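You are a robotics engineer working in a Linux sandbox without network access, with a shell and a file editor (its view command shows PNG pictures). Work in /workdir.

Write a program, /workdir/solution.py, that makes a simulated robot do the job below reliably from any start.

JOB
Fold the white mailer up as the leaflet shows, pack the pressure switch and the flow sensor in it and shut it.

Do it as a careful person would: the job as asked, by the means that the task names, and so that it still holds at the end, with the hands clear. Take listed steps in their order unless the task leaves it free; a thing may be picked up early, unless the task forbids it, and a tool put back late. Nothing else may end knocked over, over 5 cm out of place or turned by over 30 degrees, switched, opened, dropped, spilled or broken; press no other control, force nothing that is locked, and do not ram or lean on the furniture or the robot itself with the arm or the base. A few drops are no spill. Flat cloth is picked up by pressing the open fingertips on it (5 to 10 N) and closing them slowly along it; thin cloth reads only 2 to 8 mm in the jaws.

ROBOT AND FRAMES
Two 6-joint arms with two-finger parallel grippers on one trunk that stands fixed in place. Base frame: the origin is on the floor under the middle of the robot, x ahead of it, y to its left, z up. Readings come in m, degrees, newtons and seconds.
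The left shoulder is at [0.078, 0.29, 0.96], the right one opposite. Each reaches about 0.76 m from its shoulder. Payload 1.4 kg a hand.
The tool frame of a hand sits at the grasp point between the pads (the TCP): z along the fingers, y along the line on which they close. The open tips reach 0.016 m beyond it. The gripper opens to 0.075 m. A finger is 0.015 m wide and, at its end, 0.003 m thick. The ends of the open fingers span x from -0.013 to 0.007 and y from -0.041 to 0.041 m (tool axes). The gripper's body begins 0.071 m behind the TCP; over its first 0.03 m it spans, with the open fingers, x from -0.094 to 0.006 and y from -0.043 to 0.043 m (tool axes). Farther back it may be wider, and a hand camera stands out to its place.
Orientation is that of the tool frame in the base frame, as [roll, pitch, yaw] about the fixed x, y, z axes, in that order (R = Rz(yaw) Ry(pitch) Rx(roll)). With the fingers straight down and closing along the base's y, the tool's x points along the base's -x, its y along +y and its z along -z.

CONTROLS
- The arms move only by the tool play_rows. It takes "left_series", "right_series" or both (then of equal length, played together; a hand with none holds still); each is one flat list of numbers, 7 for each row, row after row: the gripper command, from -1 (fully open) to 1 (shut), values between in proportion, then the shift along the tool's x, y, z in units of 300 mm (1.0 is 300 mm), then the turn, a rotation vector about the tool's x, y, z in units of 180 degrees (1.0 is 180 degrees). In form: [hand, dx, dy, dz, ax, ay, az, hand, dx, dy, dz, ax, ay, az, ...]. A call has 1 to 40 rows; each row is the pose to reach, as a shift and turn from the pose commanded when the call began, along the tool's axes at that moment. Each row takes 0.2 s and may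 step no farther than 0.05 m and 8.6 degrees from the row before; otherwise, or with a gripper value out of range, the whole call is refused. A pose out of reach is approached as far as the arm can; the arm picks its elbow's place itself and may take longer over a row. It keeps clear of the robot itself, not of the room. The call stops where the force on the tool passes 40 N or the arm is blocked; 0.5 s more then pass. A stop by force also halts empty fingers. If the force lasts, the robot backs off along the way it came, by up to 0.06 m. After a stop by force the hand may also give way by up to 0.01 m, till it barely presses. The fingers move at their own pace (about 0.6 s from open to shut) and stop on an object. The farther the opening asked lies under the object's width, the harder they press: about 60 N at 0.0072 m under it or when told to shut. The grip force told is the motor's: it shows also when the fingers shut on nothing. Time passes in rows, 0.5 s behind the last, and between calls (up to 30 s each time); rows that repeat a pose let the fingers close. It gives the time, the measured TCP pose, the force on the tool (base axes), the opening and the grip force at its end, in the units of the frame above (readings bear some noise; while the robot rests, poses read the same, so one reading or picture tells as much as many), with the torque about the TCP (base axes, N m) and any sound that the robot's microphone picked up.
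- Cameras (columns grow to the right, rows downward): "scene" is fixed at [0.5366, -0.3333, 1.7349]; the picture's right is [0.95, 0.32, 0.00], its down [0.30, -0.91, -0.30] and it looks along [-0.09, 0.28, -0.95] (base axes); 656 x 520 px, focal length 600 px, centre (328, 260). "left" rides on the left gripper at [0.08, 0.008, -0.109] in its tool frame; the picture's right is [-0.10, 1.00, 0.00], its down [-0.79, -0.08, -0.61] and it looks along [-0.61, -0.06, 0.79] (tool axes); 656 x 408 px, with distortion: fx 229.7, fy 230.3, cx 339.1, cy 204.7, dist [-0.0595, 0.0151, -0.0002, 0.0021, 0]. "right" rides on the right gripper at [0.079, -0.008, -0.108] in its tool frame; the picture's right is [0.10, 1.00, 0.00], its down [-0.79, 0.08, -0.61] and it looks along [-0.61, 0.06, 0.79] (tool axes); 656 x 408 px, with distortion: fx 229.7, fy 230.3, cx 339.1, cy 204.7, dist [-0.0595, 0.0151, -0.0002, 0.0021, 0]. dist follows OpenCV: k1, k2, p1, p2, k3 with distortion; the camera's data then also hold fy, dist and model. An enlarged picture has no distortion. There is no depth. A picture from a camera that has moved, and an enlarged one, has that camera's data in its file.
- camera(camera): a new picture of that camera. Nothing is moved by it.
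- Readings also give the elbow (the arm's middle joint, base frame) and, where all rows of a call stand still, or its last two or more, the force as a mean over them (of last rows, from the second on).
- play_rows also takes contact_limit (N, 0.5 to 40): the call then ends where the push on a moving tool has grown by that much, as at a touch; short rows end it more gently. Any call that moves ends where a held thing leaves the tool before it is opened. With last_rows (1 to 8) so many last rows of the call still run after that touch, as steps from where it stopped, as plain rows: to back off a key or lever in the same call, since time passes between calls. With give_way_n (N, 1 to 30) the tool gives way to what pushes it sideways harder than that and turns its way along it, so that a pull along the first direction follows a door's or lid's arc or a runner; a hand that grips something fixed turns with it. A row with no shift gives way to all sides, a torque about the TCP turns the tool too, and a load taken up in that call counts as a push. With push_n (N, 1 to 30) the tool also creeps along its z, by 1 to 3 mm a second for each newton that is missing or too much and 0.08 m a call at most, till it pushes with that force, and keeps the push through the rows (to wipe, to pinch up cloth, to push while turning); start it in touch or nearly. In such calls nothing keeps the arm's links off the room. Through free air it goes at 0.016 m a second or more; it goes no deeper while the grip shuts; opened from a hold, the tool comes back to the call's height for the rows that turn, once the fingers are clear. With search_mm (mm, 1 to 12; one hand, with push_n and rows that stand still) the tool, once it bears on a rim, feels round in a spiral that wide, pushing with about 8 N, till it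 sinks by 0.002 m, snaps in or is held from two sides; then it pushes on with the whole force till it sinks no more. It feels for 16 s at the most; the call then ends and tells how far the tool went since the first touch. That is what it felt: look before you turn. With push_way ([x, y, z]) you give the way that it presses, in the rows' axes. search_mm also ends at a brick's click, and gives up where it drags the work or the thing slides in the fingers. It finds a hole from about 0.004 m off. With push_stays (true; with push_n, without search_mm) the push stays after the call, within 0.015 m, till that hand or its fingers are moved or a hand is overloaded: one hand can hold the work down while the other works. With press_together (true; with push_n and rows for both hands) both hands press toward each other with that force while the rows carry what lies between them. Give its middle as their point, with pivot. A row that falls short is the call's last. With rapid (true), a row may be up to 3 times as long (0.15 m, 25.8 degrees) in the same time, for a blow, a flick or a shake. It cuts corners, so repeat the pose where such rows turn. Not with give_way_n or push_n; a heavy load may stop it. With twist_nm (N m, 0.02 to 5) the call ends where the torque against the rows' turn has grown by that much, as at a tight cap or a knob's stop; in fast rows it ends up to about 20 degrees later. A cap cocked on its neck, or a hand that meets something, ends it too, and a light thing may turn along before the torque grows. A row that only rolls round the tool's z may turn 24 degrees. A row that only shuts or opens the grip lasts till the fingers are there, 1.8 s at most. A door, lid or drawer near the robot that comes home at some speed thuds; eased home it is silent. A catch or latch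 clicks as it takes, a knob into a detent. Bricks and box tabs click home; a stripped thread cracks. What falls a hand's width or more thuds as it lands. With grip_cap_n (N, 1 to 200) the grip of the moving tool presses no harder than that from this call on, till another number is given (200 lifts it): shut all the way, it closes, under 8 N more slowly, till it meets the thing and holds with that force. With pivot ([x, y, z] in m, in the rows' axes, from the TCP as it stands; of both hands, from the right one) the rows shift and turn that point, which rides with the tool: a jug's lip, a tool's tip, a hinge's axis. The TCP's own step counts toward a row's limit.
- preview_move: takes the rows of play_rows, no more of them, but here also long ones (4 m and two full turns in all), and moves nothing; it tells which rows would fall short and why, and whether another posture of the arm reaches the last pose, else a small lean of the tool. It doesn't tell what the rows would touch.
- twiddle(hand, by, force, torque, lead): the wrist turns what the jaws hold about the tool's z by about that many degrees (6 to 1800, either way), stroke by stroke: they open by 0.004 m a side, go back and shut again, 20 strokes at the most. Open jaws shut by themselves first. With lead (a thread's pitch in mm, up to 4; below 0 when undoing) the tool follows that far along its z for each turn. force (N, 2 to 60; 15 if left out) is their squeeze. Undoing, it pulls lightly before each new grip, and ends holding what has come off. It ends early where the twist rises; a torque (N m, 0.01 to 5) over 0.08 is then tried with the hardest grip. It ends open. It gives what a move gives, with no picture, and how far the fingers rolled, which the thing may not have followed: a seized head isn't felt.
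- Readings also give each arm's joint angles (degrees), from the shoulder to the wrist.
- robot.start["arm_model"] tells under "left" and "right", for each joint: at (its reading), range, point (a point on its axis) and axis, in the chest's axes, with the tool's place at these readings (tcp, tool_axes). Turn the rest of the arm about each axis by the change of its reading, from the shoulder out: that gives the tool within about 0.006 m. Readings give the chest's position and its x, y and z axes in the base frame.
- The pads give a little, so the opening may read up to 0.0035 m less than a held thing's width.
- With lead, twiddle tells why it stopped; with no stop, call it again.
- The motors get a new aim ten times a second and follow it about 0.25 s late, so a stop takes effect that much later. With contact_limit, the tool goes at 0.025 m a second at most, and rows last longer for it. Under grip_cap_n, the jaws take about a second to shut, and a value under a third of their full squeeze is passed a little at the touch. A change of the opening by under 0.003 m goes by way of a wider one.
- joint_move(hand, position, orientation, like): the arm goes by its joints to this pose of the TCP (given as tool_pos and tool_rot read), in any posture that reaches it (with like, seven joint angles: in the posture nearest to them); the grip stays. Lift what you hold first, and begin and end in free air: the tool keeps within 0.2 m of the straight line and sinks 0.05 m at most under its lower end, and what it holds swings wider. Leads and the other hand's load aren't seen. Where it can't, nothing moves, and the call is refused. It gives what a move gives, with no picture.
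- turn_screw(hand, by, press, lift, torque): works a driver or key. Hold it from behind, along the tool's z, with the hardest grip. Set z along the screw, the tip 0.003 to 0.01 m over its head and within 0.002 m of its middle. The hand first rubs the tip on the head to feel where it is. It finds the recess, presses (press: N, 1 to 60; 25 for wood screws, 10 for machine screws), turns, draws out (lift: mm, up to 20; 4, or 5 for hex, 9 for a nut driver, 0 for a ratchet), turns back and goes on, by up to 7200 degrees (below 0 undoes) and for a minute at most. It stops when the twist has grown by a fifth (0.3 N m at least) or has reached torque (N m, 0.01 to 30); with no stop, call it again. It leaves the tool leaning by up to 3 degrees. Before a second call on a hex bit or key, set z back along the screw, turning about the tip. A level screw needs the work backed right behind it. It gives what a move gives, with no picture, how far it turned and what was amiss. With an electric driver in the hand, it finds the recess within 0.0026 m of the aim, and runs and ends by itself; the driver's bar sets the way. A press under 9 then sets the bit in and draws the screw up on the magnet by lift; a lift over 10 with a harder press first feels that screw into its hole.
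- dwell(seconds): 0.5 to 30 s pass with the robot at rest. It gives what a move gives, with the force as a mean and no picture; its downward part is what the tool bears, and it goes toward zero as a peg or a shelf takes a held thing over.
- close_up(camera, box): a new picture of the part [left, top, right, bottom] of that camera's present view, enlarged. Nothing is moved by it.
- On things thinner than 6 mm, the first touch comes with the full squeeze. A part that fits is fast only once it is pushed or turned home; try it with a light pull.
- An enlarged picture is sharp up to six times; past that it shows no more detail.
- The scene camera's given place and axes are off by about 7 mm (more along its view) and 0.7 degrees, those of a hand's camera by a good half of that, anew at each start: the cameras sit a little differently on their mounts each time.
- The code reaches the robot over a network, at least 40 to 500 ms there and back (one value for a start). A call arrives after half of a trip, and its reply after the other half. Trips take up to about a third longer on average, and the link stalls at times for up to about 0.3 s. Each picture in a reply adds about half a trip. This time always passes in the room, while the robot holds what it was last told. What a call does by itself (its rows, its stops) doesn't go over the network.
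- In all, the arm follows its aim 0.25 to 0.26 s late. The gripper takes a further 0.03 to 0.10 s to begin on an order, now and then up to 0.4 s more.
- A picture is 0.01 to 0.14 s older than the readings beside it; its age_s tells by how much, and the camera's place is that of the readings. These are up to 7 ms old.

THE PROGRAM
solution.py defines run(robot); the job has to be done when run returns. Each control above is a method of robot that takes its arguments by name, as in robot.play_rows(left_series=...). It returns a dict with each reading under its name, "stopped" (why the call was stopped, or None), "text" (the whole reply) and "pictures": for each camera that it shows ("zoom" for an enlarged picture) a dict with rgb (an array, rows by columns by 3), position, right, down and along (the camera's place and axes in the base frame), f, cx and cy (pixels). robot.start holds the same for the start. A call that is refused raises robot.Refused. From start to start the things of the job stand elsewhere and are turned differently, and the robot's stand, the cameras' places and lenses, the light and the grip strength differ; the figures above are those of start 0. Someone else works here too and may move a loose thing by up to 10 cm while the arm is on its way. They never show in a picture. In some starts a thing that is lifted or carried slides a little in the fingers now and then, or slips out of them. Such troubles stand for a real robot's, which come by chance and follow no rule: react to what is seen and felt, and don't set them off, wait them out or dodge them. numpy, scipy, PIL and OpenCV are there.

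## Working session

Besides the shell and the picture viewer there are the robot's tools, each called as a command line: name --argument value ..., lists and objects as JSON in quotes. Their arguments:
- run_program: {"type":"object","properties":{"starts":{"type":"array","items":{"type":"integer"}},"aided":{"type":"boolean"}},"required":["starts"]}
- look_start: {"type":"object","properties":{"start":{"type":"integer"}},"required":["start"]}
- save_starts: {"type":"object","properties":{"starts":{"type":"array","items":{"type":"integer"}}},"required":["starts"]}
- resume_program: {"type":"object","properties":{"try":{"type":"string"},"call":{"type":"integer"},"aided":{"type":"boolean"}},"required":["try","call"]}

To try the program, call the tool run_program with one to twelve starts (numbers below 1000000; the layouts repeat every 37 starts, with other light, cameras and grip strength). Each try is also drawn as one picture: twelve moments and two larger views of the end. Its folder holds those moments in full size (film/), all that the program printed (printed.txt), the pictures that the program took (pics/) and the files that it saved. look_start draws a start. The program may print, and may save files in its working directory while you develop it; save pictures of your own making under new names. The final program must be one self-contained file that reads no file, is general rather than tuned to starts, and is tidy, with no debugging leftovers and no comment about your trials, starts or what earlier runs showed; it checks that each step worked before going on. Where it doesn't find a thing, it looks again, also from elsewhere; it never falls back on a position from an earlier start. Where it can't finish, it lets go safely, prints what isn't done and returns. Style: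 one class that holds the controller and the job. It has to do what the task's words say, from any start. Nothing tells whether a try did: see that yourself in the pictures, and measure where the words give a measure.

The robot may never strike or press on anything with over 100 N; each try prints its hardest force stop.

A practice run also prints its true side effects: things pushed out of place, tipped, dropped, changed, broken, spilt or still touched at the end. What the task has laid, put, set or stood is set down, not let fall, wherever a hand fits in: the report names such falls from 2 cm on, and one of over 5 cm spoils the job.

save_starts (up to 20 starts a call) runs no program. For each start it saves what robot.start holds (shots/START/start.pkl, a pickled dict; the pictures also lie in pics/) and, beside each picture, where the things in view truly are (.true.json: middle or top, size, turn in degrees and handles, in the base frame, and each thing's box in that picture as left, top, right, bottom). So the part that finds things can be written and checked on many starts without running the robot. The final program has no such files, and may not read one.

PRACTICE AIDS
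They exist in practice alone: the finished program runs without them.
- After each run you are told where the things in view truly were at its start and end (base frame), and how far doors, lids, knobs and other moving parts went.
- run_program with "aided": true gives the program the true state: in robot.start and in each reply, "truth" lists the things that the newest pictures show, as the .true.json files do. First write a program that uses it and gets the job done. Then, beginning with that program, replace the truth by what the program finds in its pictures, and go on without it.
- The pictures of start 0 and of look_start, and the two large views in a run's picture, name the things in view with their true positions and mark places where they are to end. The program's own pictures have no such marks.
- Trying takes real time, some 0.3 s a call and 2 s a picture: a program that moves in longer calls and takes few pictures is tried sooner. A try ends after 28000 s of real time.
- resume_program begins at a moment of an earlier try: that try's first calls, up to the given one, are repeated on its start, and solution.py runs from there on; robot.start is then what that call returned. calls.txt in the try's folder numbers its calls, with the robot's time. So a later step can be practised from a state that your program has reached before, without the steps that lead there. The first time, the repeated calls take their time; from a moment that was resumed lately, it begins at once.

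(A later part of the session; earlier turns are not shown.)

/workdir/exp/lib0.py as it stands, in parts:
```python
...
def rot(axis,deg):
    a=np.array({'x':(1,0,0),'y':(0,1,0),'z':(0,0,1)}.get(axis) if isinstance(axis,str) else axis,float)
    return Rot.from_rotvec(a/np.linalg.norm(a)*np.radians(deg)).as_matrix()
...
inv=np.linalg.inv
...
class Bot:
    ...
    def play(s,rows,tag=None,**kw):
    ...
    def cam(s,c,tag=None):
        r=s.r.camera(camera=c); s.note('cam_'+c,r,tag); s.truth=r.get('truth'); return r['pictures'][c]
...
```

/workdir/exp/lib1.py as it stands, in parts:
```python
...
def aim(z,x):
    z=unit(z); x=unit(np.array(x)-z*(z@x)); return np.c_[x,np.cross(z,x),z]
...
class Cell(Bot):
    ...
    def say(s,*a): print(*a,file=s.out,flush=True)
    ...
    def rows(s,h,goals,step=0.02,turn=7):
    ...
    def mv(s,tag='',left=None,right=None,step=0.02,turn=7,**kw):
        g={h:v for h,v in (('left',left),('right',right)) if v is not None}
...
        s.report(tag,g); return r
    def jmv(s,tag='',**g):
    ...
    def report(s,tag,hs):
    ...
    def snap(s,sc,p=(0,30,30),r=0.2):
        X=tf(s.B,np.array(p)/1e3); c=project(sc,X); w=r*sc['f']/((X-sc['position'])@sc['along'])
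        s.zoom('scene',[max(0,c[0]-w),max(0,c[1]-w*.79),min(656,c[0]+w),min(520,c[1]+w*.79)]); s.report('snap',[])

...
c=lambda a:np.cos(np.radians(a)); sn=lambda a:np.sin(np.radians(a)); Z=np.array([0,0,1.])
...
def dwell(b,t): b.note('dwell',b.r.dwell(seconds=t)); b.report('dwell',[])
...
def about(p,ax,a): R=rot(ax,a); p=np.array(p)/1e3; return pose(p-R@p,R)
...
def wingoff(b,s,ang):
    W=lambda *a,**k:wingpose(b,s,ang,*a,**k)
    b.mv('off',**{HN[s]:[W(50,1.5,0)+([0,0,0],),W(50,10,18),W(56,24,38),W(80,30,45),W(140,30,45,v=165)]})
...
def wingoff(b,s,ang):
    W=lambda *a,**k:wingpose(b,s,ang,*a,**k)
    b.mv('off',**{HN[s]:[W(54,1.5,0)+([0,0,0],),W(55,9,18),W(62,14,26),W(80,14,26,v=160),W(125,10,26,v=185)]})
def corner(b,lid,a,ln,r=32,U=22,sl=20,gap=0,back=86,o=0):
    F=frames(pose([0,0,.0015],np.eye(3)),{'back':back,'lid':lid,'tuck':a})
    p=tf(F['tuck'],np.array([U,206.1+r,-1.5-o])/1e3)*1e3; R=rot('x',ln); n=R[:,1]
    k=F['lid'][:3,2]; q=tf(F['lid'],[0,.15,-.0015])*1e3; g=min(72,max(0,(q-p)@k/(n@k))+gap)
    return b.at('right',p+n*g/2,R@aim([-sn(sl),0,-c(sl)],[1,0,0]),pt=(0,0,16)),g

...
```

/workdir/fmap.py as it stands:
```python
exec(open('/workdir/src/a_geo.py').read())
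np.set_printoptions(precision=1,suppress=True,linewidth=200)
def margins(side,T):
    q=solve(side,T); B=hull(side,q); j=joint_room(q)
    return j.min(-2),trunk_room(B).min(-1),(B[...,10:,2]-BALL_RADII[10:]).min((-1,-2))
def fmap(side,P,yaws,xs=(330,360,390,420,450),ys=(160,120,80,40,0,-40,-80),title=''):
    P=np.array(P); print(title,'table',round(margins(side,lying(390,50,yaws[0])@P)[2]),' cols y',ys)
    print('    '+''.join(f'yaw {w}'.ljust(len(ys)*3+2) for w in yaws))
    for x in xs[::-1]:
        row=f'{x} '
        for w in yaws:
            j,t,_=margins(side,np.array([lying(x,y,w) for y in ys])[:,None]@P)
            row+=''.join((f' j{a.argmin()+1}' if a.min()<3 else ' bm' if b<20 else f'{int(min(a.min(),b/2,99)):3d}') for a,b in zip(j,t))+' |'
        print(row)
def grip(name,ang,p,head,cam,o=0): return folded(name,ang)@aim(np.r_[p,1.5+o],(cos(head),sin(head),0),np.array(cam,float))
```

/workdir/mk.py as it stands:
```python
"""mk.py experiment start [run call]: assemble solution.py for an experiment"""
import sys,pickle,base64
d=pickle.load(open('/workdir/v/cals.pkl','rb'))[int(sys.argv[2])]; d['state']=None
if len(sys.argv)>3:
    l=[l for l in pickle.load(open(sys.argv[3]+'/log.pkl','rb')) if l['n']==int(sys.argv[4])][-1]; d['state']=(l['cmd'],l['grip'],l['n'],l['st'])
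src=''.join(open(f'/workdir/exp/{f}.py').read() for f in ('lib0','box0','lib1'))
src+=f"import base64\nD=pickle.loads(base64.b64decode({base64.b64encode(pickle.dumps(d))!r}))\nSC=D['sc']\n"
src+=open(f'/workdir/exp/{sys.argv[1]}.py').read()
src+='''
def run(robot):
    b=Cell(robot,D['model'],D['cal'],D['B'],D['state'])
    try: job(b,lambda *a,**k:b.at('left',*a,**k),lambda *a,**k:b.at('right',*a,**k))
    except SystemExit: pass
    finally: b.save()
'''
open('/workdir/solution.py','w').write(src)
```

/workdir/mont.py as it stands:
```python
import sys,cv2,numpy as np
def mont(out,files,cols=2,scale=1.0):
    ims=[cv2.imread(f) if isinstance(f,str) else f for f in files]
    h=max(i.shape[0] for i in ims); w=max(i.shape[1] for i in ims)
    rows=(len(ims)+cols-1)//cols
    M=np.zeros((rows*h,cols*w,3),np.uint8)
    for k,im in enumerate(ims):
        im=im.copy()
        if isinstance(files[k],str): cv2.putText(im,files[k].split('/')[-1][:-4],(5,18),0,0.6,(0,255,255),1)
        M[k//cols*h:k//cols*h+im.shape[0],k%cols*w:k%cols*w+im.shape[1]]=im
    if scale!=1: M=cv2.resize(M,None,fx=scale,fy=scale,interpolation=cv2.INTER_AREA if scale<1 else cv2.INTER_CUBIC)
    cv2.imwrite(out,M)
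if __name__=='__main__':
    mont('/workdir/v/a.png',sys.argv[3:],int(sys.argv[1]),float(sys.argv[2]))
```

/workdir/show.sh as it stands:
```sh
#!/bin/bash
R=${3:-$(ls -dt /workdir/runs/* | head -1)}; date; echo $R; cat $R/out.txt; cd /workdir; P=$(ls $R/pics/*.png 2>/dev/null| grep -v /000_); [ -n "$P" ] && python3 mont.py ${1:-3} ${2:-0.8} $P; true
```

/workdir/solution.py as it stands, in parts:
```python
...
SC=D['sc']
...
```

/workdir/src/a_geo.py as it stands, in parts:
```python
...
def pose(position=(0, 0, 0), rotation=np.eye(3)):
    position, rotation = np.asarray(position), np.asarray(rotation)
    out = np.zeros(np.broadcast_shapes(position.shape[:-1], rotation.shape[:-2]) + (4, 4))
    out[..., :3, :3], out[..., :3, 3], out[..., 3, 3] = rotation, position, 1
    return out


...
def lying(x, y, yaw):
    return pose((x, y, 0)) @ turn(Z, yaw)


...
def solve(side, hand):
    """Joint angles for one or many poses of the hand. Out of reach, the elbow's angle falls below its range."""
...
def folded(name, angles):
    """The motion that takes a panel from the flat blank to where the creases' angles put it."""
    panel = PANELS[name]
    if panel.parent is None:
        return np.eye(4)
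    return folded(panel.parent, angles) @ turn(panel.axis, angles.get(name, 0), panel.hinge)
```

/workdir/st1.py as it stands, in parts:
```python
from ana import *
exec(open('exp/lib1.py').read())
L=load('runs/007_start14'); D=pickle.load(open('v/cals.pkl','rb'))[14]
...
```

resume_program --try "058_start14" --call 235 --aided true

```text
start 14: the program ran to its end; ended at 352 s after 12 calls; force stops 0; side effects: mailer lid is still touched; mailer flap is still touched; mailer left dust is still touched; picture: runs/059_start14/film.png
truly, at the start (base frame, m): white mailer middle [0.365, 0.002, 0.741], turned -73.0 degrees; pressure switch middle [0.685, -0.111, 0.754], turned -123.0 degrees; white mailer inside top [0.369, 0.003, 0.743], turned -73.0 degrees; flow sensor middle [0.755, -0.166, 0.754], turned -133.0 degrees; white mailer left front ear middle [0.26, 0.076, 0.741], turned to -0.0 degrees (shut 90.0, open 0.0); white mailer left outer wall middle [0.332, 0.108, 0.741], turned to -0.0 degrees (shut 90.0, open 0.0); white mailer left wall top middle [0.323, 0.137, 0.741], turned to -0.0 degrees (shut 90.0, open 0.0); white mailer left inner wall middle [0.314, 0.166, 0.741], turned to -0.0 degrees (shut 90.0, open 0.0); white mailer front wall middle [0.29, -0.022, 0.741], turned to 0.0 degrees (shut 90.0, open 0.0); white mailer left back ear middle [0.408, 0.123, 0.741], turned to 0.0 degrees (shut 90.0, open 0.0); white mailer back wall middle [0.441, 0.025, 0.741], turned to -0.0 degrees (shut 90.0, open 0.0); white mailer right front ear middle [0.322, -0.119, 0.741], turned to -0.0 degrees (shut 90.0, open 0.0); white mailer left lid wing middle [0.487, 0.136, 0.741], turned to 0.0 degrees (shut 90.0, open 0.0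); white mailer right outer wall middle [0.398, -0.104, 0.741], turned to -0.0 degrees (shut 90.0, open 0.0); white mailer lid middle [0.514, 0.048, 0.741], turned to -0.0 degrees (shut 90.0, open 0.0); white mailer right back ear middle [0.47, -0.073, 0.741], turned to 0.0 degrees (shut 90.0, open 0.0)
truly, at the end (base frame, m): white mailer middle [0.432, 0.025, 0.742], turned -84.0 degrees; pressure switch middle [0.686, -0.112, 0.754], turned -123.0 degrees; white mailer inside top [0.436, 0.025, 0.743], turned -84.0 degrees; flow sensor middle [0.757, -0.167, 0.754], turned -133.0 degrees; white mailer left lid wing middle [0.441, 0.078, 0.831], turned to 172.0 degrees (shut 90.0, open 0.0); white mailer tuck flap middle [0.406, 0.022, 0.846], turned to 114.3 degrees (shut 90.0, open 0.0); white mailer left wall top middle [0.424, 0.105, 0.797], turned to 91.4 degrees (shut 90.0, open 0.0); white mailer lid middle [0.449, 0.027, 0.833], turned to 44.2 degrees (shut 90.0, open 0.0); white mailer left back ear middle [0.453, 0.108, 0.768], turned to 89.4 degrees (shut 90.0, open 0.0); white mailer left inner wall middle [0.424, 0.101, 0.77], turned to 87.9 degrees (shut 90.0, open 0.0); white mailer left outer wall middle [0.423, 0.108, 0.769], turned to 89.5 degrees (shut 90.0, open 0.0); white mailer right lid wing middle [0.443, -0.042, 0.819], turned to 103.4 degrees (shut 90.0, open 0.0); white mailer left front ear middle [0.395, 0.101, 0.768], turned to 89.4 degrees (shut 90.0, open 0.0); white mailer back wall middle [0.484, 0.031, 0.769], turned to 89.7 degrees (shut 90.0, open 0.0); white mailer right wall top middle [0.441, -0.055, 0.796], turned to 90.9 degrees (shut 90.0, open 0.0); white mailer front wall middle [0.381, 0.019, 0.769], turned to 90.2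 degrees (shut 90.0, open 0.0)
truly, parts that move: white mailer left front ear turns from 90 (shut) to 0 (open) degrees: -0 at the start, -0 to 89.4 on the way, 89.4 at the end; white mailer left outer wall turns from 90 (shut) to 0 (open) degrees: -0 at the start, -0 to 89.5 on the way, 89.5 at the end; white mailer left wall top turns from 90 (shut) to 0 (open) degrees: -0 at the start, -0 to 91.6 on the way, 91.4 at the end; white mailer left inner wall turns from 90 (shut) to 0 (open) degrees: -0 at the start, -0 to 87.9 on the way, 87.9 at the end; white mailer front wall turns from 90 (shut) to 0 (open) degrees: 0 at the start, 0 to 90.2 on the way, 90.2 at the end; white mailer left back ear turns from 90 (shut) to 0 (open) degrees: 0 at the start, 0 to 89.4 on the way, 89.4 at the end; white mailer back wall turns from 90 (shut) to 0 (open) degrees: -0 at the start, -0 to 89.7 on the way, 89.7 at the end; white mailer right front ear turns from 90 (shut) to 0 (open) degrees: -0 at the start, -0 to 89.4 on the way, 89.4 at the end
STOPPED 247 stopped in row 1 (right hand): the held thing left the tool; the commanded pose is now the measured one
```

```bash
cd /workdir; ./show.sh 4 0.5
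```

```text
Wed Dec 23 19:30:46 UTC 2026
/workdir/runs/059_start14
236 behind: R c[5 -22 167] t[5.4 -23.1 166.1] F[0.4 0.3 0.5] o20 box[0 0 2] -86 1 | tuck=1
237 tuck: L c[-54 27 83] t[-53.5 26.4 82.1] F[-3.1 0.4 -1.8] o5 R c[5 -31 156] t[4.8 -33.5 154.6] F[0.5 -2.3 -3.2] o26 box[0 -1 1] -87 0 | lid=44 tuck=16
238 tuck: L c[-54 27 83] t[-53.4 26.2 82.1] F[-3. 0.5 -1.9] o5 R c[5 -33 149] t[5.4 -36.4 145.6] F[1. -3.2 -4.2] o32 | tuck=34
239 tuck: L c[-54 27 83] t[-53.4 25.7 82. ] F[-2.4 -0.1 -2. ] o5 R c[5 -33 140] t[6.1 -35.3 138.7] F[-0.1 -0.6 -6.6] o37 | tuck=46
240 tuck: L c[-54 27 83] t[-53. 25.3 82.2] F[-1.9 -0.7 -2. ] o5 R c[5 -31 131] t[7.1 -33.1 129.4] F[-0.2 0.3 -6.1] o40 | tuck=62
241 tuck: L c[-54 27 83] t[-52.6 24.5 82.1] F[-1.5 -1.4 -2. ] o5 R c[5 -28 122] t[7.8 -29.1 121.1] F[-0.4 1.6 -6.3] o40 | tuck=76
242 tuck: L c[-54 27 83] t[-52. 24.1 81.9] F[-3.2 -3.1 -0.8] o5 R c[5 -23 114] t[8.3 -23.3 114.1] F[-0.8 2.8 -5.5] o40 | tuck=92
243 tuck: L c[-54 27 83] t[-52.8 25.4 82. ] F[-3.1 -3.6 -0.5] o5 R c[5 -16 108] t[7.8 -16.7 108.6] F[-1.4 3.5 -5.3] o40 box[-1 1 1] -86 0 | tuck=103
244 tuck: L c[-54 27 83] t[-54.4 28.2 82. ] F[-3.7 -4.3 0.7] o5 R c[5 -8 102] t[6.3 -6.9 105.7] F[-2.5 4.7 -8. ] o34 box[-3 6 2] -84 0 | tuck=114
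246 snap: |
247 off: L c[-125 2 117] t[-55. 30.1 83.1] F[0. 0. 0.] o5 box[-3 7 2] -84 0 | back=90 inner_l=88 STOP
```

View /workdir/v/a.png

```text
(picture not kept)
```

```bash
cd /workdir; python3 - <<'E'
s=open('exp/lib1.py').read()
s=s.replace("r=s.play({h:s.rows(h,v,step,turn) for h,v in g.items()},tag,**kw); s.report(tag,g); return r","""R={h:s.rows(h,v,step,turn) for h,v in g.items()}; K={h:[(s.cmd[h],s.grip[h])] for h in s.cmd}; r=s.play(R,tag,**kw)
        if r['stopped'] and 'row 1 ' in r['stopped'] and 'left the tool' in r['stopped']: s.say('(again)'); r=s.play({**K,**R},tag,**kw)
        s.report(tag,g); return r""")
open('exp/lib1.py','w').write(s)
E
cat > exp/e21.py <<'E'
def job(b,L,R):
    C=lambda *a,**k:corner(b,*a,back=89,r=36,U=5,**k)
    b.mv('grip',right=[C(43,112,25)+([0,0,-4],)]*2,left=[(b.goal['left'],[0,0,0])]); b.cam('right')
    wingoff(b,-1,{'back':89,'lid':43}); b.cam('left')
    for l in (55,63,70): b.mv('lower',right=[C(l,112,25+(l-43)*.6)+([0,0,-4],)])
    b.cam('right'); b.snap(SC,(0,30,80),.15)
    def P(l,ln,g,r=68,F=4):
        Q=rot('x',ln); return (R(np.array([5,52.4-r*sn(l-1),58+r*c(l-1)])-Q[:,1]*g/2,Q@aim([-sn(20),0,-c(20)],[1,0,0])),g,[0,0,-F])
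    b.mv('free',right=[P(70,30,44),P(70,15,50),P(70,5,55)]); b.cam('right')
    for l,F in ((78,5),(85,6),(90,8),(92,14)): b.mv('shut',right=[P(l,5,55,F=F)])
    b.mv('up',right=[P(88,5,55,F=0),P(60,5,55,F=0)]); b.cam('right'); dwell(b,5); b.snap(SC,(0,30,80),.15)
E
python3 mk.py e21 14 runs/059_start14 243; python3 dry.py 14
```

```text
244 grip {'arms': (34, 'web-web')}
246 off {'arms': (34, 'web-web')}
time 15 calls 14
```

resume_program --try "059_start14" --call 243 --aided true

```text
start 14: the program ran to its end; ended at 371 s after 19 calls; force stops 0; side effects: mailer lid is still touched; picture: runs/060_start14/film.png
truly, at the start (base frame, m): white mailer middle [0.365, 0.002, 0.741], turned -73.0 degrees; pressure switch middle [0.685, -0.111, 0.754], turned -123.0 degrees; white mailer inside top [0.369, 0.003, 0.743], turned -73.0 degrees; flow sensor middle [0.755, -0.166, 0.754], turned -133.0 degrees; white mailer left front ear middle [0.26, 0.076, 0.741], turned to -0.0 degrees (shut 90.0, open 0.0); white mailer left outer wall middle [0.332, 0.108, 0.741], turned to -0.0 degrees (shut 90.0, open 0.0); white mailer left wall top middle [0.323, 0.137, 0.741], turned to -0.0 degrees (shut 90.0, open 0.0); white mailer left inner wall middle [0.314, 0.166, 0.741], turned to -0.0 degrees (shut 90.0, open 0.0); white mailer front wall middle [0.29, -0.022, 0.741], turned to 0.0 degrees (shut 90.0, open 0.0); white mailer left back ear middle [0.408, 0.123, 0.741], turned to 0.0 degrees (shut 90.0, open 0.0); white mailer back wall middle [0.441, 0.025, 0.741], turned to -0.0 degrees (shut 90.0, open 0.0); white mailer right front ear middle [0.322, -0.119, 0.741], turned to -0.0 degrees (shut 90.0, open 0.0); white mailer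 left lid wing middle [0.487, 0.136, 0.741], turned to 0.0 degrees (shut 90.0, open 0.0); white mailer right outer wall middle [0.398, -0.104, 0.741], turned to -0.0 degrees (shut 90.0, open 0.0); white mailer lid middle [0.514, 0.048, 0.741], turned to -0.0 degrees (shut 90.0, open 0.0); white mailer right back ear middle [0.47, -0.073, 0.741], turned to 0.0 degrees (shut 90.0, open 0.0)
truly, at the end (base frame, m): white mailer middle [0.44, 0.023, 0.741], turned -86.0 degrees; pressure switch middle [0.686, -0.112, 0.754], turned -123.0 degrees; flow sensor middle [0.757, -0.167, 0.754], turned -133.0 degrees; white mailer tuck flap middle [0.376, 0.018, 0.825], turned to 45.6 degrees (shut 90.0, open 0.0); white mailer lid middle [0.444, 0.023, 0.816], turned to 66.1 degrees (shut 90.0, open 0.0); white mailer front wall middle [0.389, 0.019, 0.769], turned to 90.8 degrees (shut 90.0, open 0.0); white mailer right lid wing middle [0.441, -0.045, 0.798], turned to 103.2 degrees (shut 90.0, open 0.0); white mailer left wall top middle [0.434, 0.103, 0.796], turned to 91.3 degrees (shut 90.0, open 0.0); white mailer left lid wing middle [0.431, 0.09, 0.798], turned to 103.3 degrees (shut 90.0, open 0.0); white mailer right wall top middle [0.446, -0.057, 0.796], turned to 90.7 degrees (shut 90.0, open 0.0); white mailer right front ear middle [0.417, -0.059, 0.767], turned to 89.4 degrees (shut 90.0, open 0.0); white mailer left outer wall middle [0.434, 0.106, 0.769], turned to 89.5 degrees (shut 90.0, open 0.0); white mailer right inner wall middle [0.446, -0.053, 0.77], turned to 88.5 degrees (shut 90.0, open 0.0); white mailer left inner wall middle [0.434, 0.099, 0.77], turned to 88.0 degrees (shut 90.0, open 0.0); white mailer right outer wall middle [0.446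, -0.061, 0.769], turned to 89.5 degrees (shut 90.0, open 0.0); white mailer back wall middle [0.491, 0.027, 0.769], turned to 91.4 degrees (shut 90.0, open 0.0)
truly, parts that move: white mailer left front ear turns from 90 (shut) to 0 (open) degrees: -0 at the start, -0 to 89.4 on the way, 89.4 at the end; white mailer left outer wall turns from 90 (shut) to 0 (open) degrees: -0 at the start, -0 to 89.5 on the way, 89.5 at the end; white mailer left wall top turns from 90 (shut) to 0 (open) degrees: -0 at the start, -0 to 91.4 on the way, 91.3 at the end; white mailer left inner wall turns from 90 (shut) to 0 (open) degrees: -0 at the start, -0 to 88 on the way, 88 at the end; white mailer front wall turns from 90 (shut) to 0 (open) degrees: 0 at the start, 0 to 90.9 on the way, 90.8 at the end; white mailer left back ear turns from 90 (shut) to 0 (open) degrees: 0 at the start, 0 to 0 on the way, 0 at the end; white mailer back wall turns from 90 (shut) to 0 (open) degrees: -0 at the start, -0 to 91.4 on the way, 91.4 at the end; white mailer right front ear turns from 90 (shut) to 0 (open) degrees: -0 at the start, -0 to 89.4 on the way, 89.4 at the end
```

```bash
cd /workdir; ./show.sh 4 0.55
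```

```text
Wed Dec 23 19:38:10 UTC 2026
/workdir/runs/060_start14
244 grip: L c[-54 27 83] t[-53.6 27.4 83.1] F[-2.5 -1.6 1.5] o5 R c[5 -14 107] t[6.7 -16.4 106.3] F[-0.9 2. -6. ] o38 box[-1 2 2] -85 0 | tuck=109
246 off: L c[-125 2 117] t[-126.2 5. 116.1] F[-5. -4.4 3. ] o26 box[0 5 1] -86 0 | inner_l=88 lid=46 tuck=106 wing_l=103
248 lower: R c[5 -22 91] t[8.8 -28.2 83.1] F[1.3 -2.2 1.9] o38 box[2 10 1] -86 0 | lid=64 tuck=92
249 lower: R c[5 -25 79] t[8.5 -31.3 73.4] F[-0.3 2.2 -3.3] o39 box[1 12 1] -85 0 | lid=70 tuck=87
250 lower: R c[5 -26 69] t[9.7 -33.6 61. ] F[0. 1. -1.8] o40 box[2 15 1] -85 0 | lid=79 tuck=76
252 snap: | back=91
253 free: R c[5 -38 80] t[8.2 -37.8 77.9] F[-0.4 -1.3 -1.2] o54 box[1 15 1] -85 0 | lid=74 tuck=59
255 shut: R c[5 -41 71] t[8.2 -41.4 69.4] F[-0.6 -0.6 -3.4] o54 box[2 15 1] -85 0 | lid=80
256 shut: R c[5 -43 63] t[8.9 -42.7 61.6] F[-0.6 -0.5 -5.2] o54 box[3 14 1] -85 0 | lid=85 tuck=51
257 shut: R c[5 -43 57] t[9. -43.5 58.4] F[-2.1 0.5 -12.3] o54 | lid=86 tuck=38
258 shut: R c[5 -43 54] t[10.7 -43. 56.3] F[-2.7 0.6 -19.3] o54 | tuck=28
259 up: R c[5 -33 91] t[5.8 -32.6 88.4] F[0.7 -1.4 3.7] o54 box[0 15 1] -86 0 | lid=67 tuck=46
261 dwell: |
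262 snap: |
```

View /workdir/v/a.png

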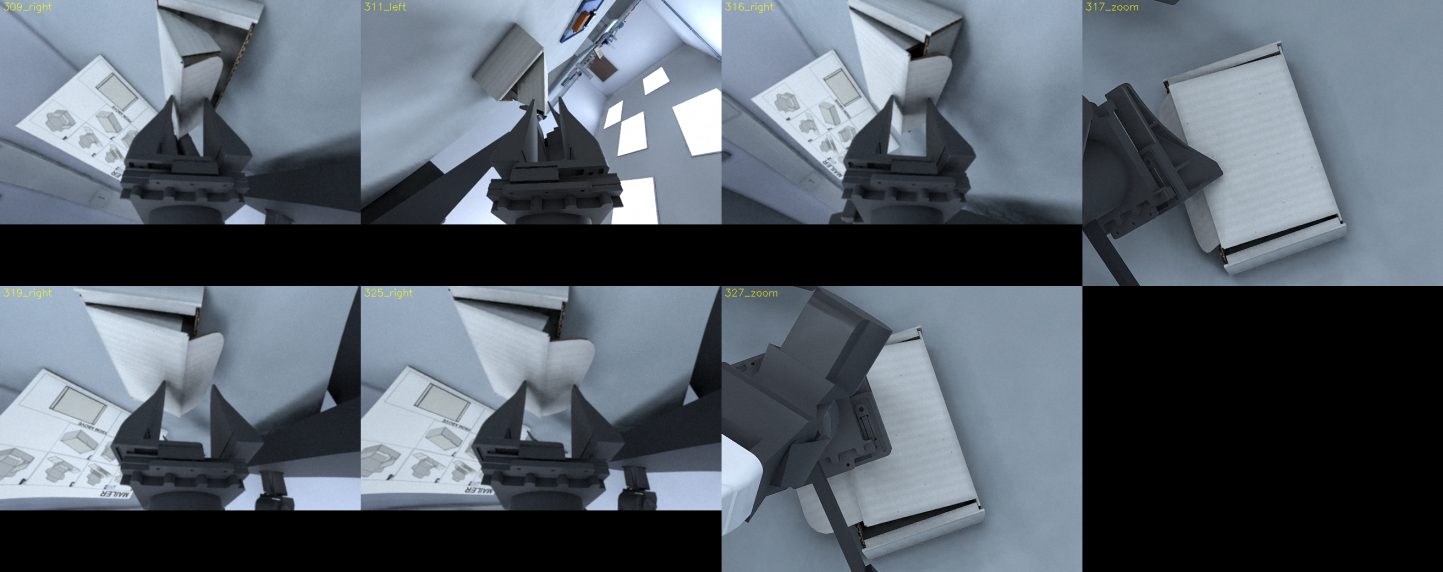

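```bash
cd /workdir; cat > t1.py <<'E'
exec(open('/workdir/chk.py').read())
def W(s,lid,u,n,g,t,v): return folded('lid',{'back':88,'lid':lid})@aim((s*u,v,1.5+n-g/2),(-s*cos(t),-sin(t),0),np.array((0,-1,0.)))
for t in (32,42):
        s=-1;P=[W(s,l,54,1.5,0,t,143) for l in (0,20,40,68)]+[W(s,68,100,0,20,t,175)]
        fmap(s,P,(-110,-100,-90,-80),xs=(390,420,450),ys=(80,40,0,-40),title=f't{t} side{s}')
        print(solve(s,lying(425,20,-88)@np.array(P)))
E
python3 t1.py
cat > exp/e21.py <<'E'
def brace(F,at,hold,down): F=np.array(F,float); return np.r_[-F-down*Z,np.cross(np.array(at)-hold,-F)/1e3]
def job(b,L,R):
    C=lambda *a,**k:corner(b,*a,back=89,r=36,U=5,**k); G=b.goal['left']
    H=lambda l,d=0,n=0:b.B@about([0,52.4,56.6],'x',l-43)@inv(b.B)@G@pose([0,n/1e3,-d/1e3],np.eye(3))
    for l in (50,57,63,68): b.mv('lower',right=[C(l,113,20+(l-43)*.6,gap=3)+([0,3,-2],)],left=[(H(l),brace([0,3,0],[5,-35,90],[-52,20,75],2))])
    b.cam('right'); b.cam('left')
    def P(l,ln,g,r=68,F=4):
        Q=rot('x',ln); return (R(np.array([5,52.4-r*sn(l-1),58+r*c(l-1)])-Q[:,1]*g/2,Q@aim([-sn(20),0,-c(20)],[1,0,0])),g,[0,0,-F])
    b.mv('free',right=[P(69,30,44),P(69,15,50),P(69,5,55)],left=[(H(68),[0,0,0])]); b.cam('right')
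    sg=np.sign(H(68)[2,1])
    b.mv('off',left=[(H(68,0,sg*5),18),H(68,10,sg*6),H(66,50,sg*7)]); b.cam('left')
    for l,F in ((78,5),(85,6),(90,8),(92,14)): b.mv('shut',right=[P(l,5,55,F=F)])
    b.mv('up',right=[P(88,5,55,F=0),P(50,5,55,F=0)]); b.cam('right'); dwell(b,5); b.snap(SC,(0,30,80),.15)
E
python3 mk.py e21 14 runs/059_start14 243; python3 dry.py 14
```

```text
t32 side-1 table 52  cols y (80, 40, 0, -40)
    yaw -110      yaw -100      yaw -90       yaw -80       
450  j3 j3 j3 j3 |  6 12 16 15 |  6  4  4  4 | j4 j4 j4 j4 |
420  j6 j6  8 14 |  6 11  9  9 | j4 j4 j4 j4 | j4 j4 j4 j4 |
390  j6 j6  9 15 |  5  4 j4  3 | j4 j4 j4 j4 | j4 j4 j4 j4 |
[[ 12.6  38.6  96.2  25.   34.4 -63.6]
 [ 14.8  28.1 120.2  -6.9  40.2 -64.7]
 [ 17.5  27.3 138.2 -40.2  46.3 -68.7]
 [ 21.   48.2 148.7 -91.4  53.8 -78.6]
 [ 13.   40.4 159.2 -92.3  46.1 -81.6]]
t42 side-1 table 57  cols y (80, 40, 0, -40)
    yaw -110      yaw -100      yaw -90       yaw -80       
450  j4 j3 j3 j3 | 16 14 14 15 |  4  4  5  7 | j4 j4 j4 j4 |
420  j6 12 15 16 |  9  7  8 10 | j4 j4 j4 j4 | j4 j4 j4 j4 |
390  j6 13 12 12 | j4 j4 j4  3 | j4 j4 j4 j4 | j4 j4 j4 j4 |
[[ 15.8  38.6  90.5  33.9  44.4 -64.2]
 [ 18.8  25.6 117.5   1.1  51.6 -64.4]
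 [ 22.6  22.9 137.9 -33.2  59.7 -67.7]
 [ 27.6  45.1 150.8 -89.1  69.9 -77.6]
 [ 20.5  37.3 162.  -91.5  63.1 -79.9]]
244 lower {'arms': (28, 'body-web')}
245 lower {'arms': (27, 'body-web')}
246 lower {'ljoint': (8, '4'), 'arms': (27, 'body-web')}
247 lower {'ljoint': (3, '4'), 'arms': (32, 'body-web')}
250 free {'ljoint': (0, '4'), 'arms': (31, 'body-web')}
252 off {'ljoint': (0, '4'), 'arms': (39, 'body-web')}
UNREACH left [ 20.8  48.5 148.8 -88.   53.7 -79.2] 18.874268891113356 -> 247 lower: L c[-54 19 70] t[-5
UNREACH left [ 20.8  48.5 148.8 -88.   53.7 -79.2] 18.87426889111347 -> 250 free: L c[-54 19 70] t[-56
UNREACH left [ 13.2  40.  157.7 -88.   46.2 -81.5] 2.7026844270117154 -> 252 off: L c[-97 0 90] t[-97.2
time 14 calls 13
```

```bash
cd /workdir; sed -i "s/G=b.goal\['left'\]$/G=inv(b.B)@b.goal['left']; b.setB(pose([.435,.015,.74],rot('z',-98))); G=b.B@G/; s/for l in (50,57,63,68)/for l in (43,50,57,63,68)/" exp/e21.py; python3 mk.py e21 14 runs/059_start14 243; python3 dry.py 14
```

```text
244 lower {'arms': (31, 'body-web')}
245 lower {'arms': (30, 'body-web')}
246 lower {'arms': (29, 'body-web')}
247 lower {'arms': (29, 'body-web')}
248 lower {'arms': (29, 'body-web')}
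251 free {'arms': (31, 'body-web')}
253 off {'arms': (39, 'body-web')}
time 15 calls 14
```

resume_program --try "059_start14" --call 243 --aided true

```text
start 14: the program ran to its end; ended at 371 s after 19 calls; force stops 0; side effects: none; picture: runs/061_start14/film.png
truly, at the start (base frame, m): white mailer middle [0.365, 0.002, 0.741], turned -73.0 degrees; pressure switch middle [0.685, -0.111, 0.754], turned -123.0 degrees; white mailer inside top [0.369, 0.003, 0.743], turned -73.0 degrees; flow sensor middle [0.755, -0.166, 0.754], turned -133.0 degrees; white mailer left front ear middle [0.26, 0.076, 0.741], turned to -0.0 degrees (shut 90.0, open 0.0); white mailer left outer wall middle [0.332, 0.108, 0.741], turned to -0.0 degrees (shut 90.0, open 0.0); white mailer left wall top middle [0.323, 0.137, 0.741], turned to -0.0 degrees (shut 90.0, open 0.0); white mailer left inner wall middle [0.314, 0.166, 0.741], turned to -0.0 degrees (shut 90.0, open 0.0); white mailer front wall middle [0.29, -0.022, 0.741], turned to 0.0 degrees (shut 90.0, open 0.0); white mailer left back ear middle [0.408, 0.123, 0.741], turned to 0.0 degrees (shut 90.0, open 0.0); white mailer back wall middle [0.441, 0.025, 0.741], turned to -0.0 degrees (shut 90.0, open 0.0); white mailer right front ear middle [0.322, -0.119, 0.741], turned to -0.0 degrees (shut 90.0, open 0.0); white mailer left lid wing middle [0.487, 0.136, 0.741], turned to 0.0 degrees (shut 90.0, open 0.0); white mailer right outer wall middle [0.398, -0.104, 0.741], turned to -0.0 degrees (shut 90.0, open 0.0); white mailer lid middle [0.514, 0.048, 0.741], turned to -0.0 degrees (shut 90.0, open 0.0); white mailer right back ear middle [0.47, -0.073, 0.741], turned to 0.0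 degrees (shut 90.0, open 0.0)
truly, at the end (base frame, m): white mailer middle [0.435, 0.015, 0.741], turned -96.0 degrees; pressure switch middle [0.686, -0.112, 0.754], turned -123.0 degrees; flow sensor middle [0.757, -0.167, 0.754], turned -133.0 degrees; white mailer left wall top middle [0.444, 0.095, 0.796], turned to 90.7 degrees (shut 90.0, open 0.0); white mailer lid middle [0.436, 0.015, 0.794], turned to 91.3 degrees (shut 90.0, open 0.0); white mailer left outer wall middle [0.445, 0.098, 0.769], turned to 89.5 degrees (shut 90.0, open 0.0); white mailer left inner wall middle [0.444, 0.091, 0.77], turned to 88.5 degrees (shut 90.0, open 0.0); white mailer left lid wing middle [0.443, 0.082, 0.775], turned to 103.3 degrees (shut 90.0, open 0.0); white mailer left front ear middle [0.412, 0.098, 0.77], turned to 89.4 degrees (shut 90.0, open 0.0); white mailer tuck flap middle [0.387, 0.02, 0.768], turned to 88.1 degrees (shut 90.0, open 0.0); white mailer front wall middle [0.381, 0.021, 0.769], turned to 83.8 degrees (shut 90.0, open 0.0); white mailer right wall top middle [0.427, -0.065, 0.796], turned to 90.8 degrees (shut 90.0, open 0.0); white mailer right lid wing middle [0.429, -0.052, 0.775], turned to 103.3 degrees (shut 90.0, open 0.0); white mailer right front ear middle [0.395, -0.061, 0.77], turned to 89.4 degrees (shut 90.0, open 0.0); white mailer right inner wall middle [0.427, -0.061, 0.77], turned to 88.4 degrees (shut 90.0, open 0.0); white mailer right outer wall middle [0.426, -0.068, 0.769], turned to 89.5 degrees (shut 90.0, open 0.0)
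truly, parts that move: white mailer left front ear turns from 90 (shut) to 0 (open) degrees: -0 at the start, -0 to 89.4 on the way, 89.4 at the end; white mailer left outer wall turns from 90 (shut) to 0 (open) degrees: -0 at the start, -0 to 89.5 on the way, 89.5 at the end; white mailer left wall top turns from 90 (shut) to 0 (open) degrees: -0 at the start, -0 to 91.4 on the way, 90.7 at the end; white mailer left inner wall turns from 90 (shut) to 0 (open) degrees: -0 at the start, -0 to 88.5 on the way, 88.5 at the end; white mailer front wall turns from 90 (shut) to 0 (open) degrees: 0 at the start, 0 to 90.2 on the way, 83.8 at the end; white mailer left back ear turns from 90 (shut) to 0 (open) degrees: 0 at the start, 0 to 0 on the way, 0 at the end; white mailer back wall turns from 90 (shut) to 0 (open) degrees: -0 at the start, -0 to 91.4 on the way, 91.4 at the end; white mailer right front ear turns from 90 (shut) to 0 (open) degrees: -0 at the start, -0 to 89.4 on the way, 89.4 at the end
```

```bash
cd /workdir; ./show.sh 4 0.55
```

```text
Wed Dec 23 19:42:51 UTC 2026
/workdir/runs/061_start14
244 lower: L c[-54 27 83] t[-56.1 28.9 82.3] F[1.1 -4.5 -0.9] o5 R c[5 -11 106] t[4.4 -8.5 107. ] F[0.2 2.2 -2. ] o41 box[-5 7 1] -95 0 | tuck=107
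245 lower: L c[-54 24 80] t[-55.5 25.6 79.2] F[0.5 -4.2 -0.8] o5 R c[5 -16 97] t[4.5 -13.2 97.9] F[0. 1.9 -1.5] o42 box[-5 7 1] -96 0 | back=90 lid=49 tuck=108
246 lower: L c[-54 22 76] t[-54.5 22.2 75.5] F[-0.8 -5.3 -0.6] o5 R c[5 -20 87] t[5.6 -17. 87.9] F[-0. 1.7 -0.6] o43 box[-4 8 1] -96 0 | lid=55
247 lower: L c[-54 20 73] t[-54.2 19.9 72.3] F[-0.4 -4.9 -1.4] o5 R c[5 -22 79] t[6.5 -19.8 79.4] F[0.1 1.7 -1.2] o47 | back=91 lid=61 tuck=107
248 lower: L c[-54 19 70] t[-54.1 18.7 69.7] F[-0.6 -4.5 -0.8] o5 R c[5 -22 72] t[6.7 -21.1 72.8] F[-0.3 3. -2.1] o44 | lid=66
251 free: L c[-54 19 70] t[-54.6 19.2 70.4] F[0.1 0.1 -0.1] o5 R c[5 -38 81] t[5.7 -32.6 81.8] F[-0.2 -2.2 -3.6] o56 box[-3 6 2] -96 0 | front=84 inner_l=88 tuck=99
253 off: L c[-97 0 90] t[-98.1 0.6 89.6] F[0.8 -0.3 -0.3] o19 box[-4 6 1] -96 0 | wing_l=104
255 shut: R c[5 -41 71] t[5.9 -37.6 71. ] F[-0. -1.1 -4.4] o55 | lid=76 tuck=97
256 shut: R c[5 -43 63] t[8.1 -41.8 61.1] F[-0.3 -1.1 -4.1] o55 box[-1 3 1] -96 0 | lid=85 tuck=93
257 shut: R c[5 -43 57] t[9.7 -44.6 54. ] F[-0.5 -0.9 -5.3] o55 box[0 0 1] -96 0 | lid=91 tuck=88
258 shut: R c[5 -43 54] t[11.2 -43.7 52.1] F[-0.8 -0.7 -12.4] o55 |
259 up: R c[5 -26 100] t[5. -26.1 98.2] F[0.7 -0.7 3. ] o55 |
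261 dwell: |
262 snap: |
```

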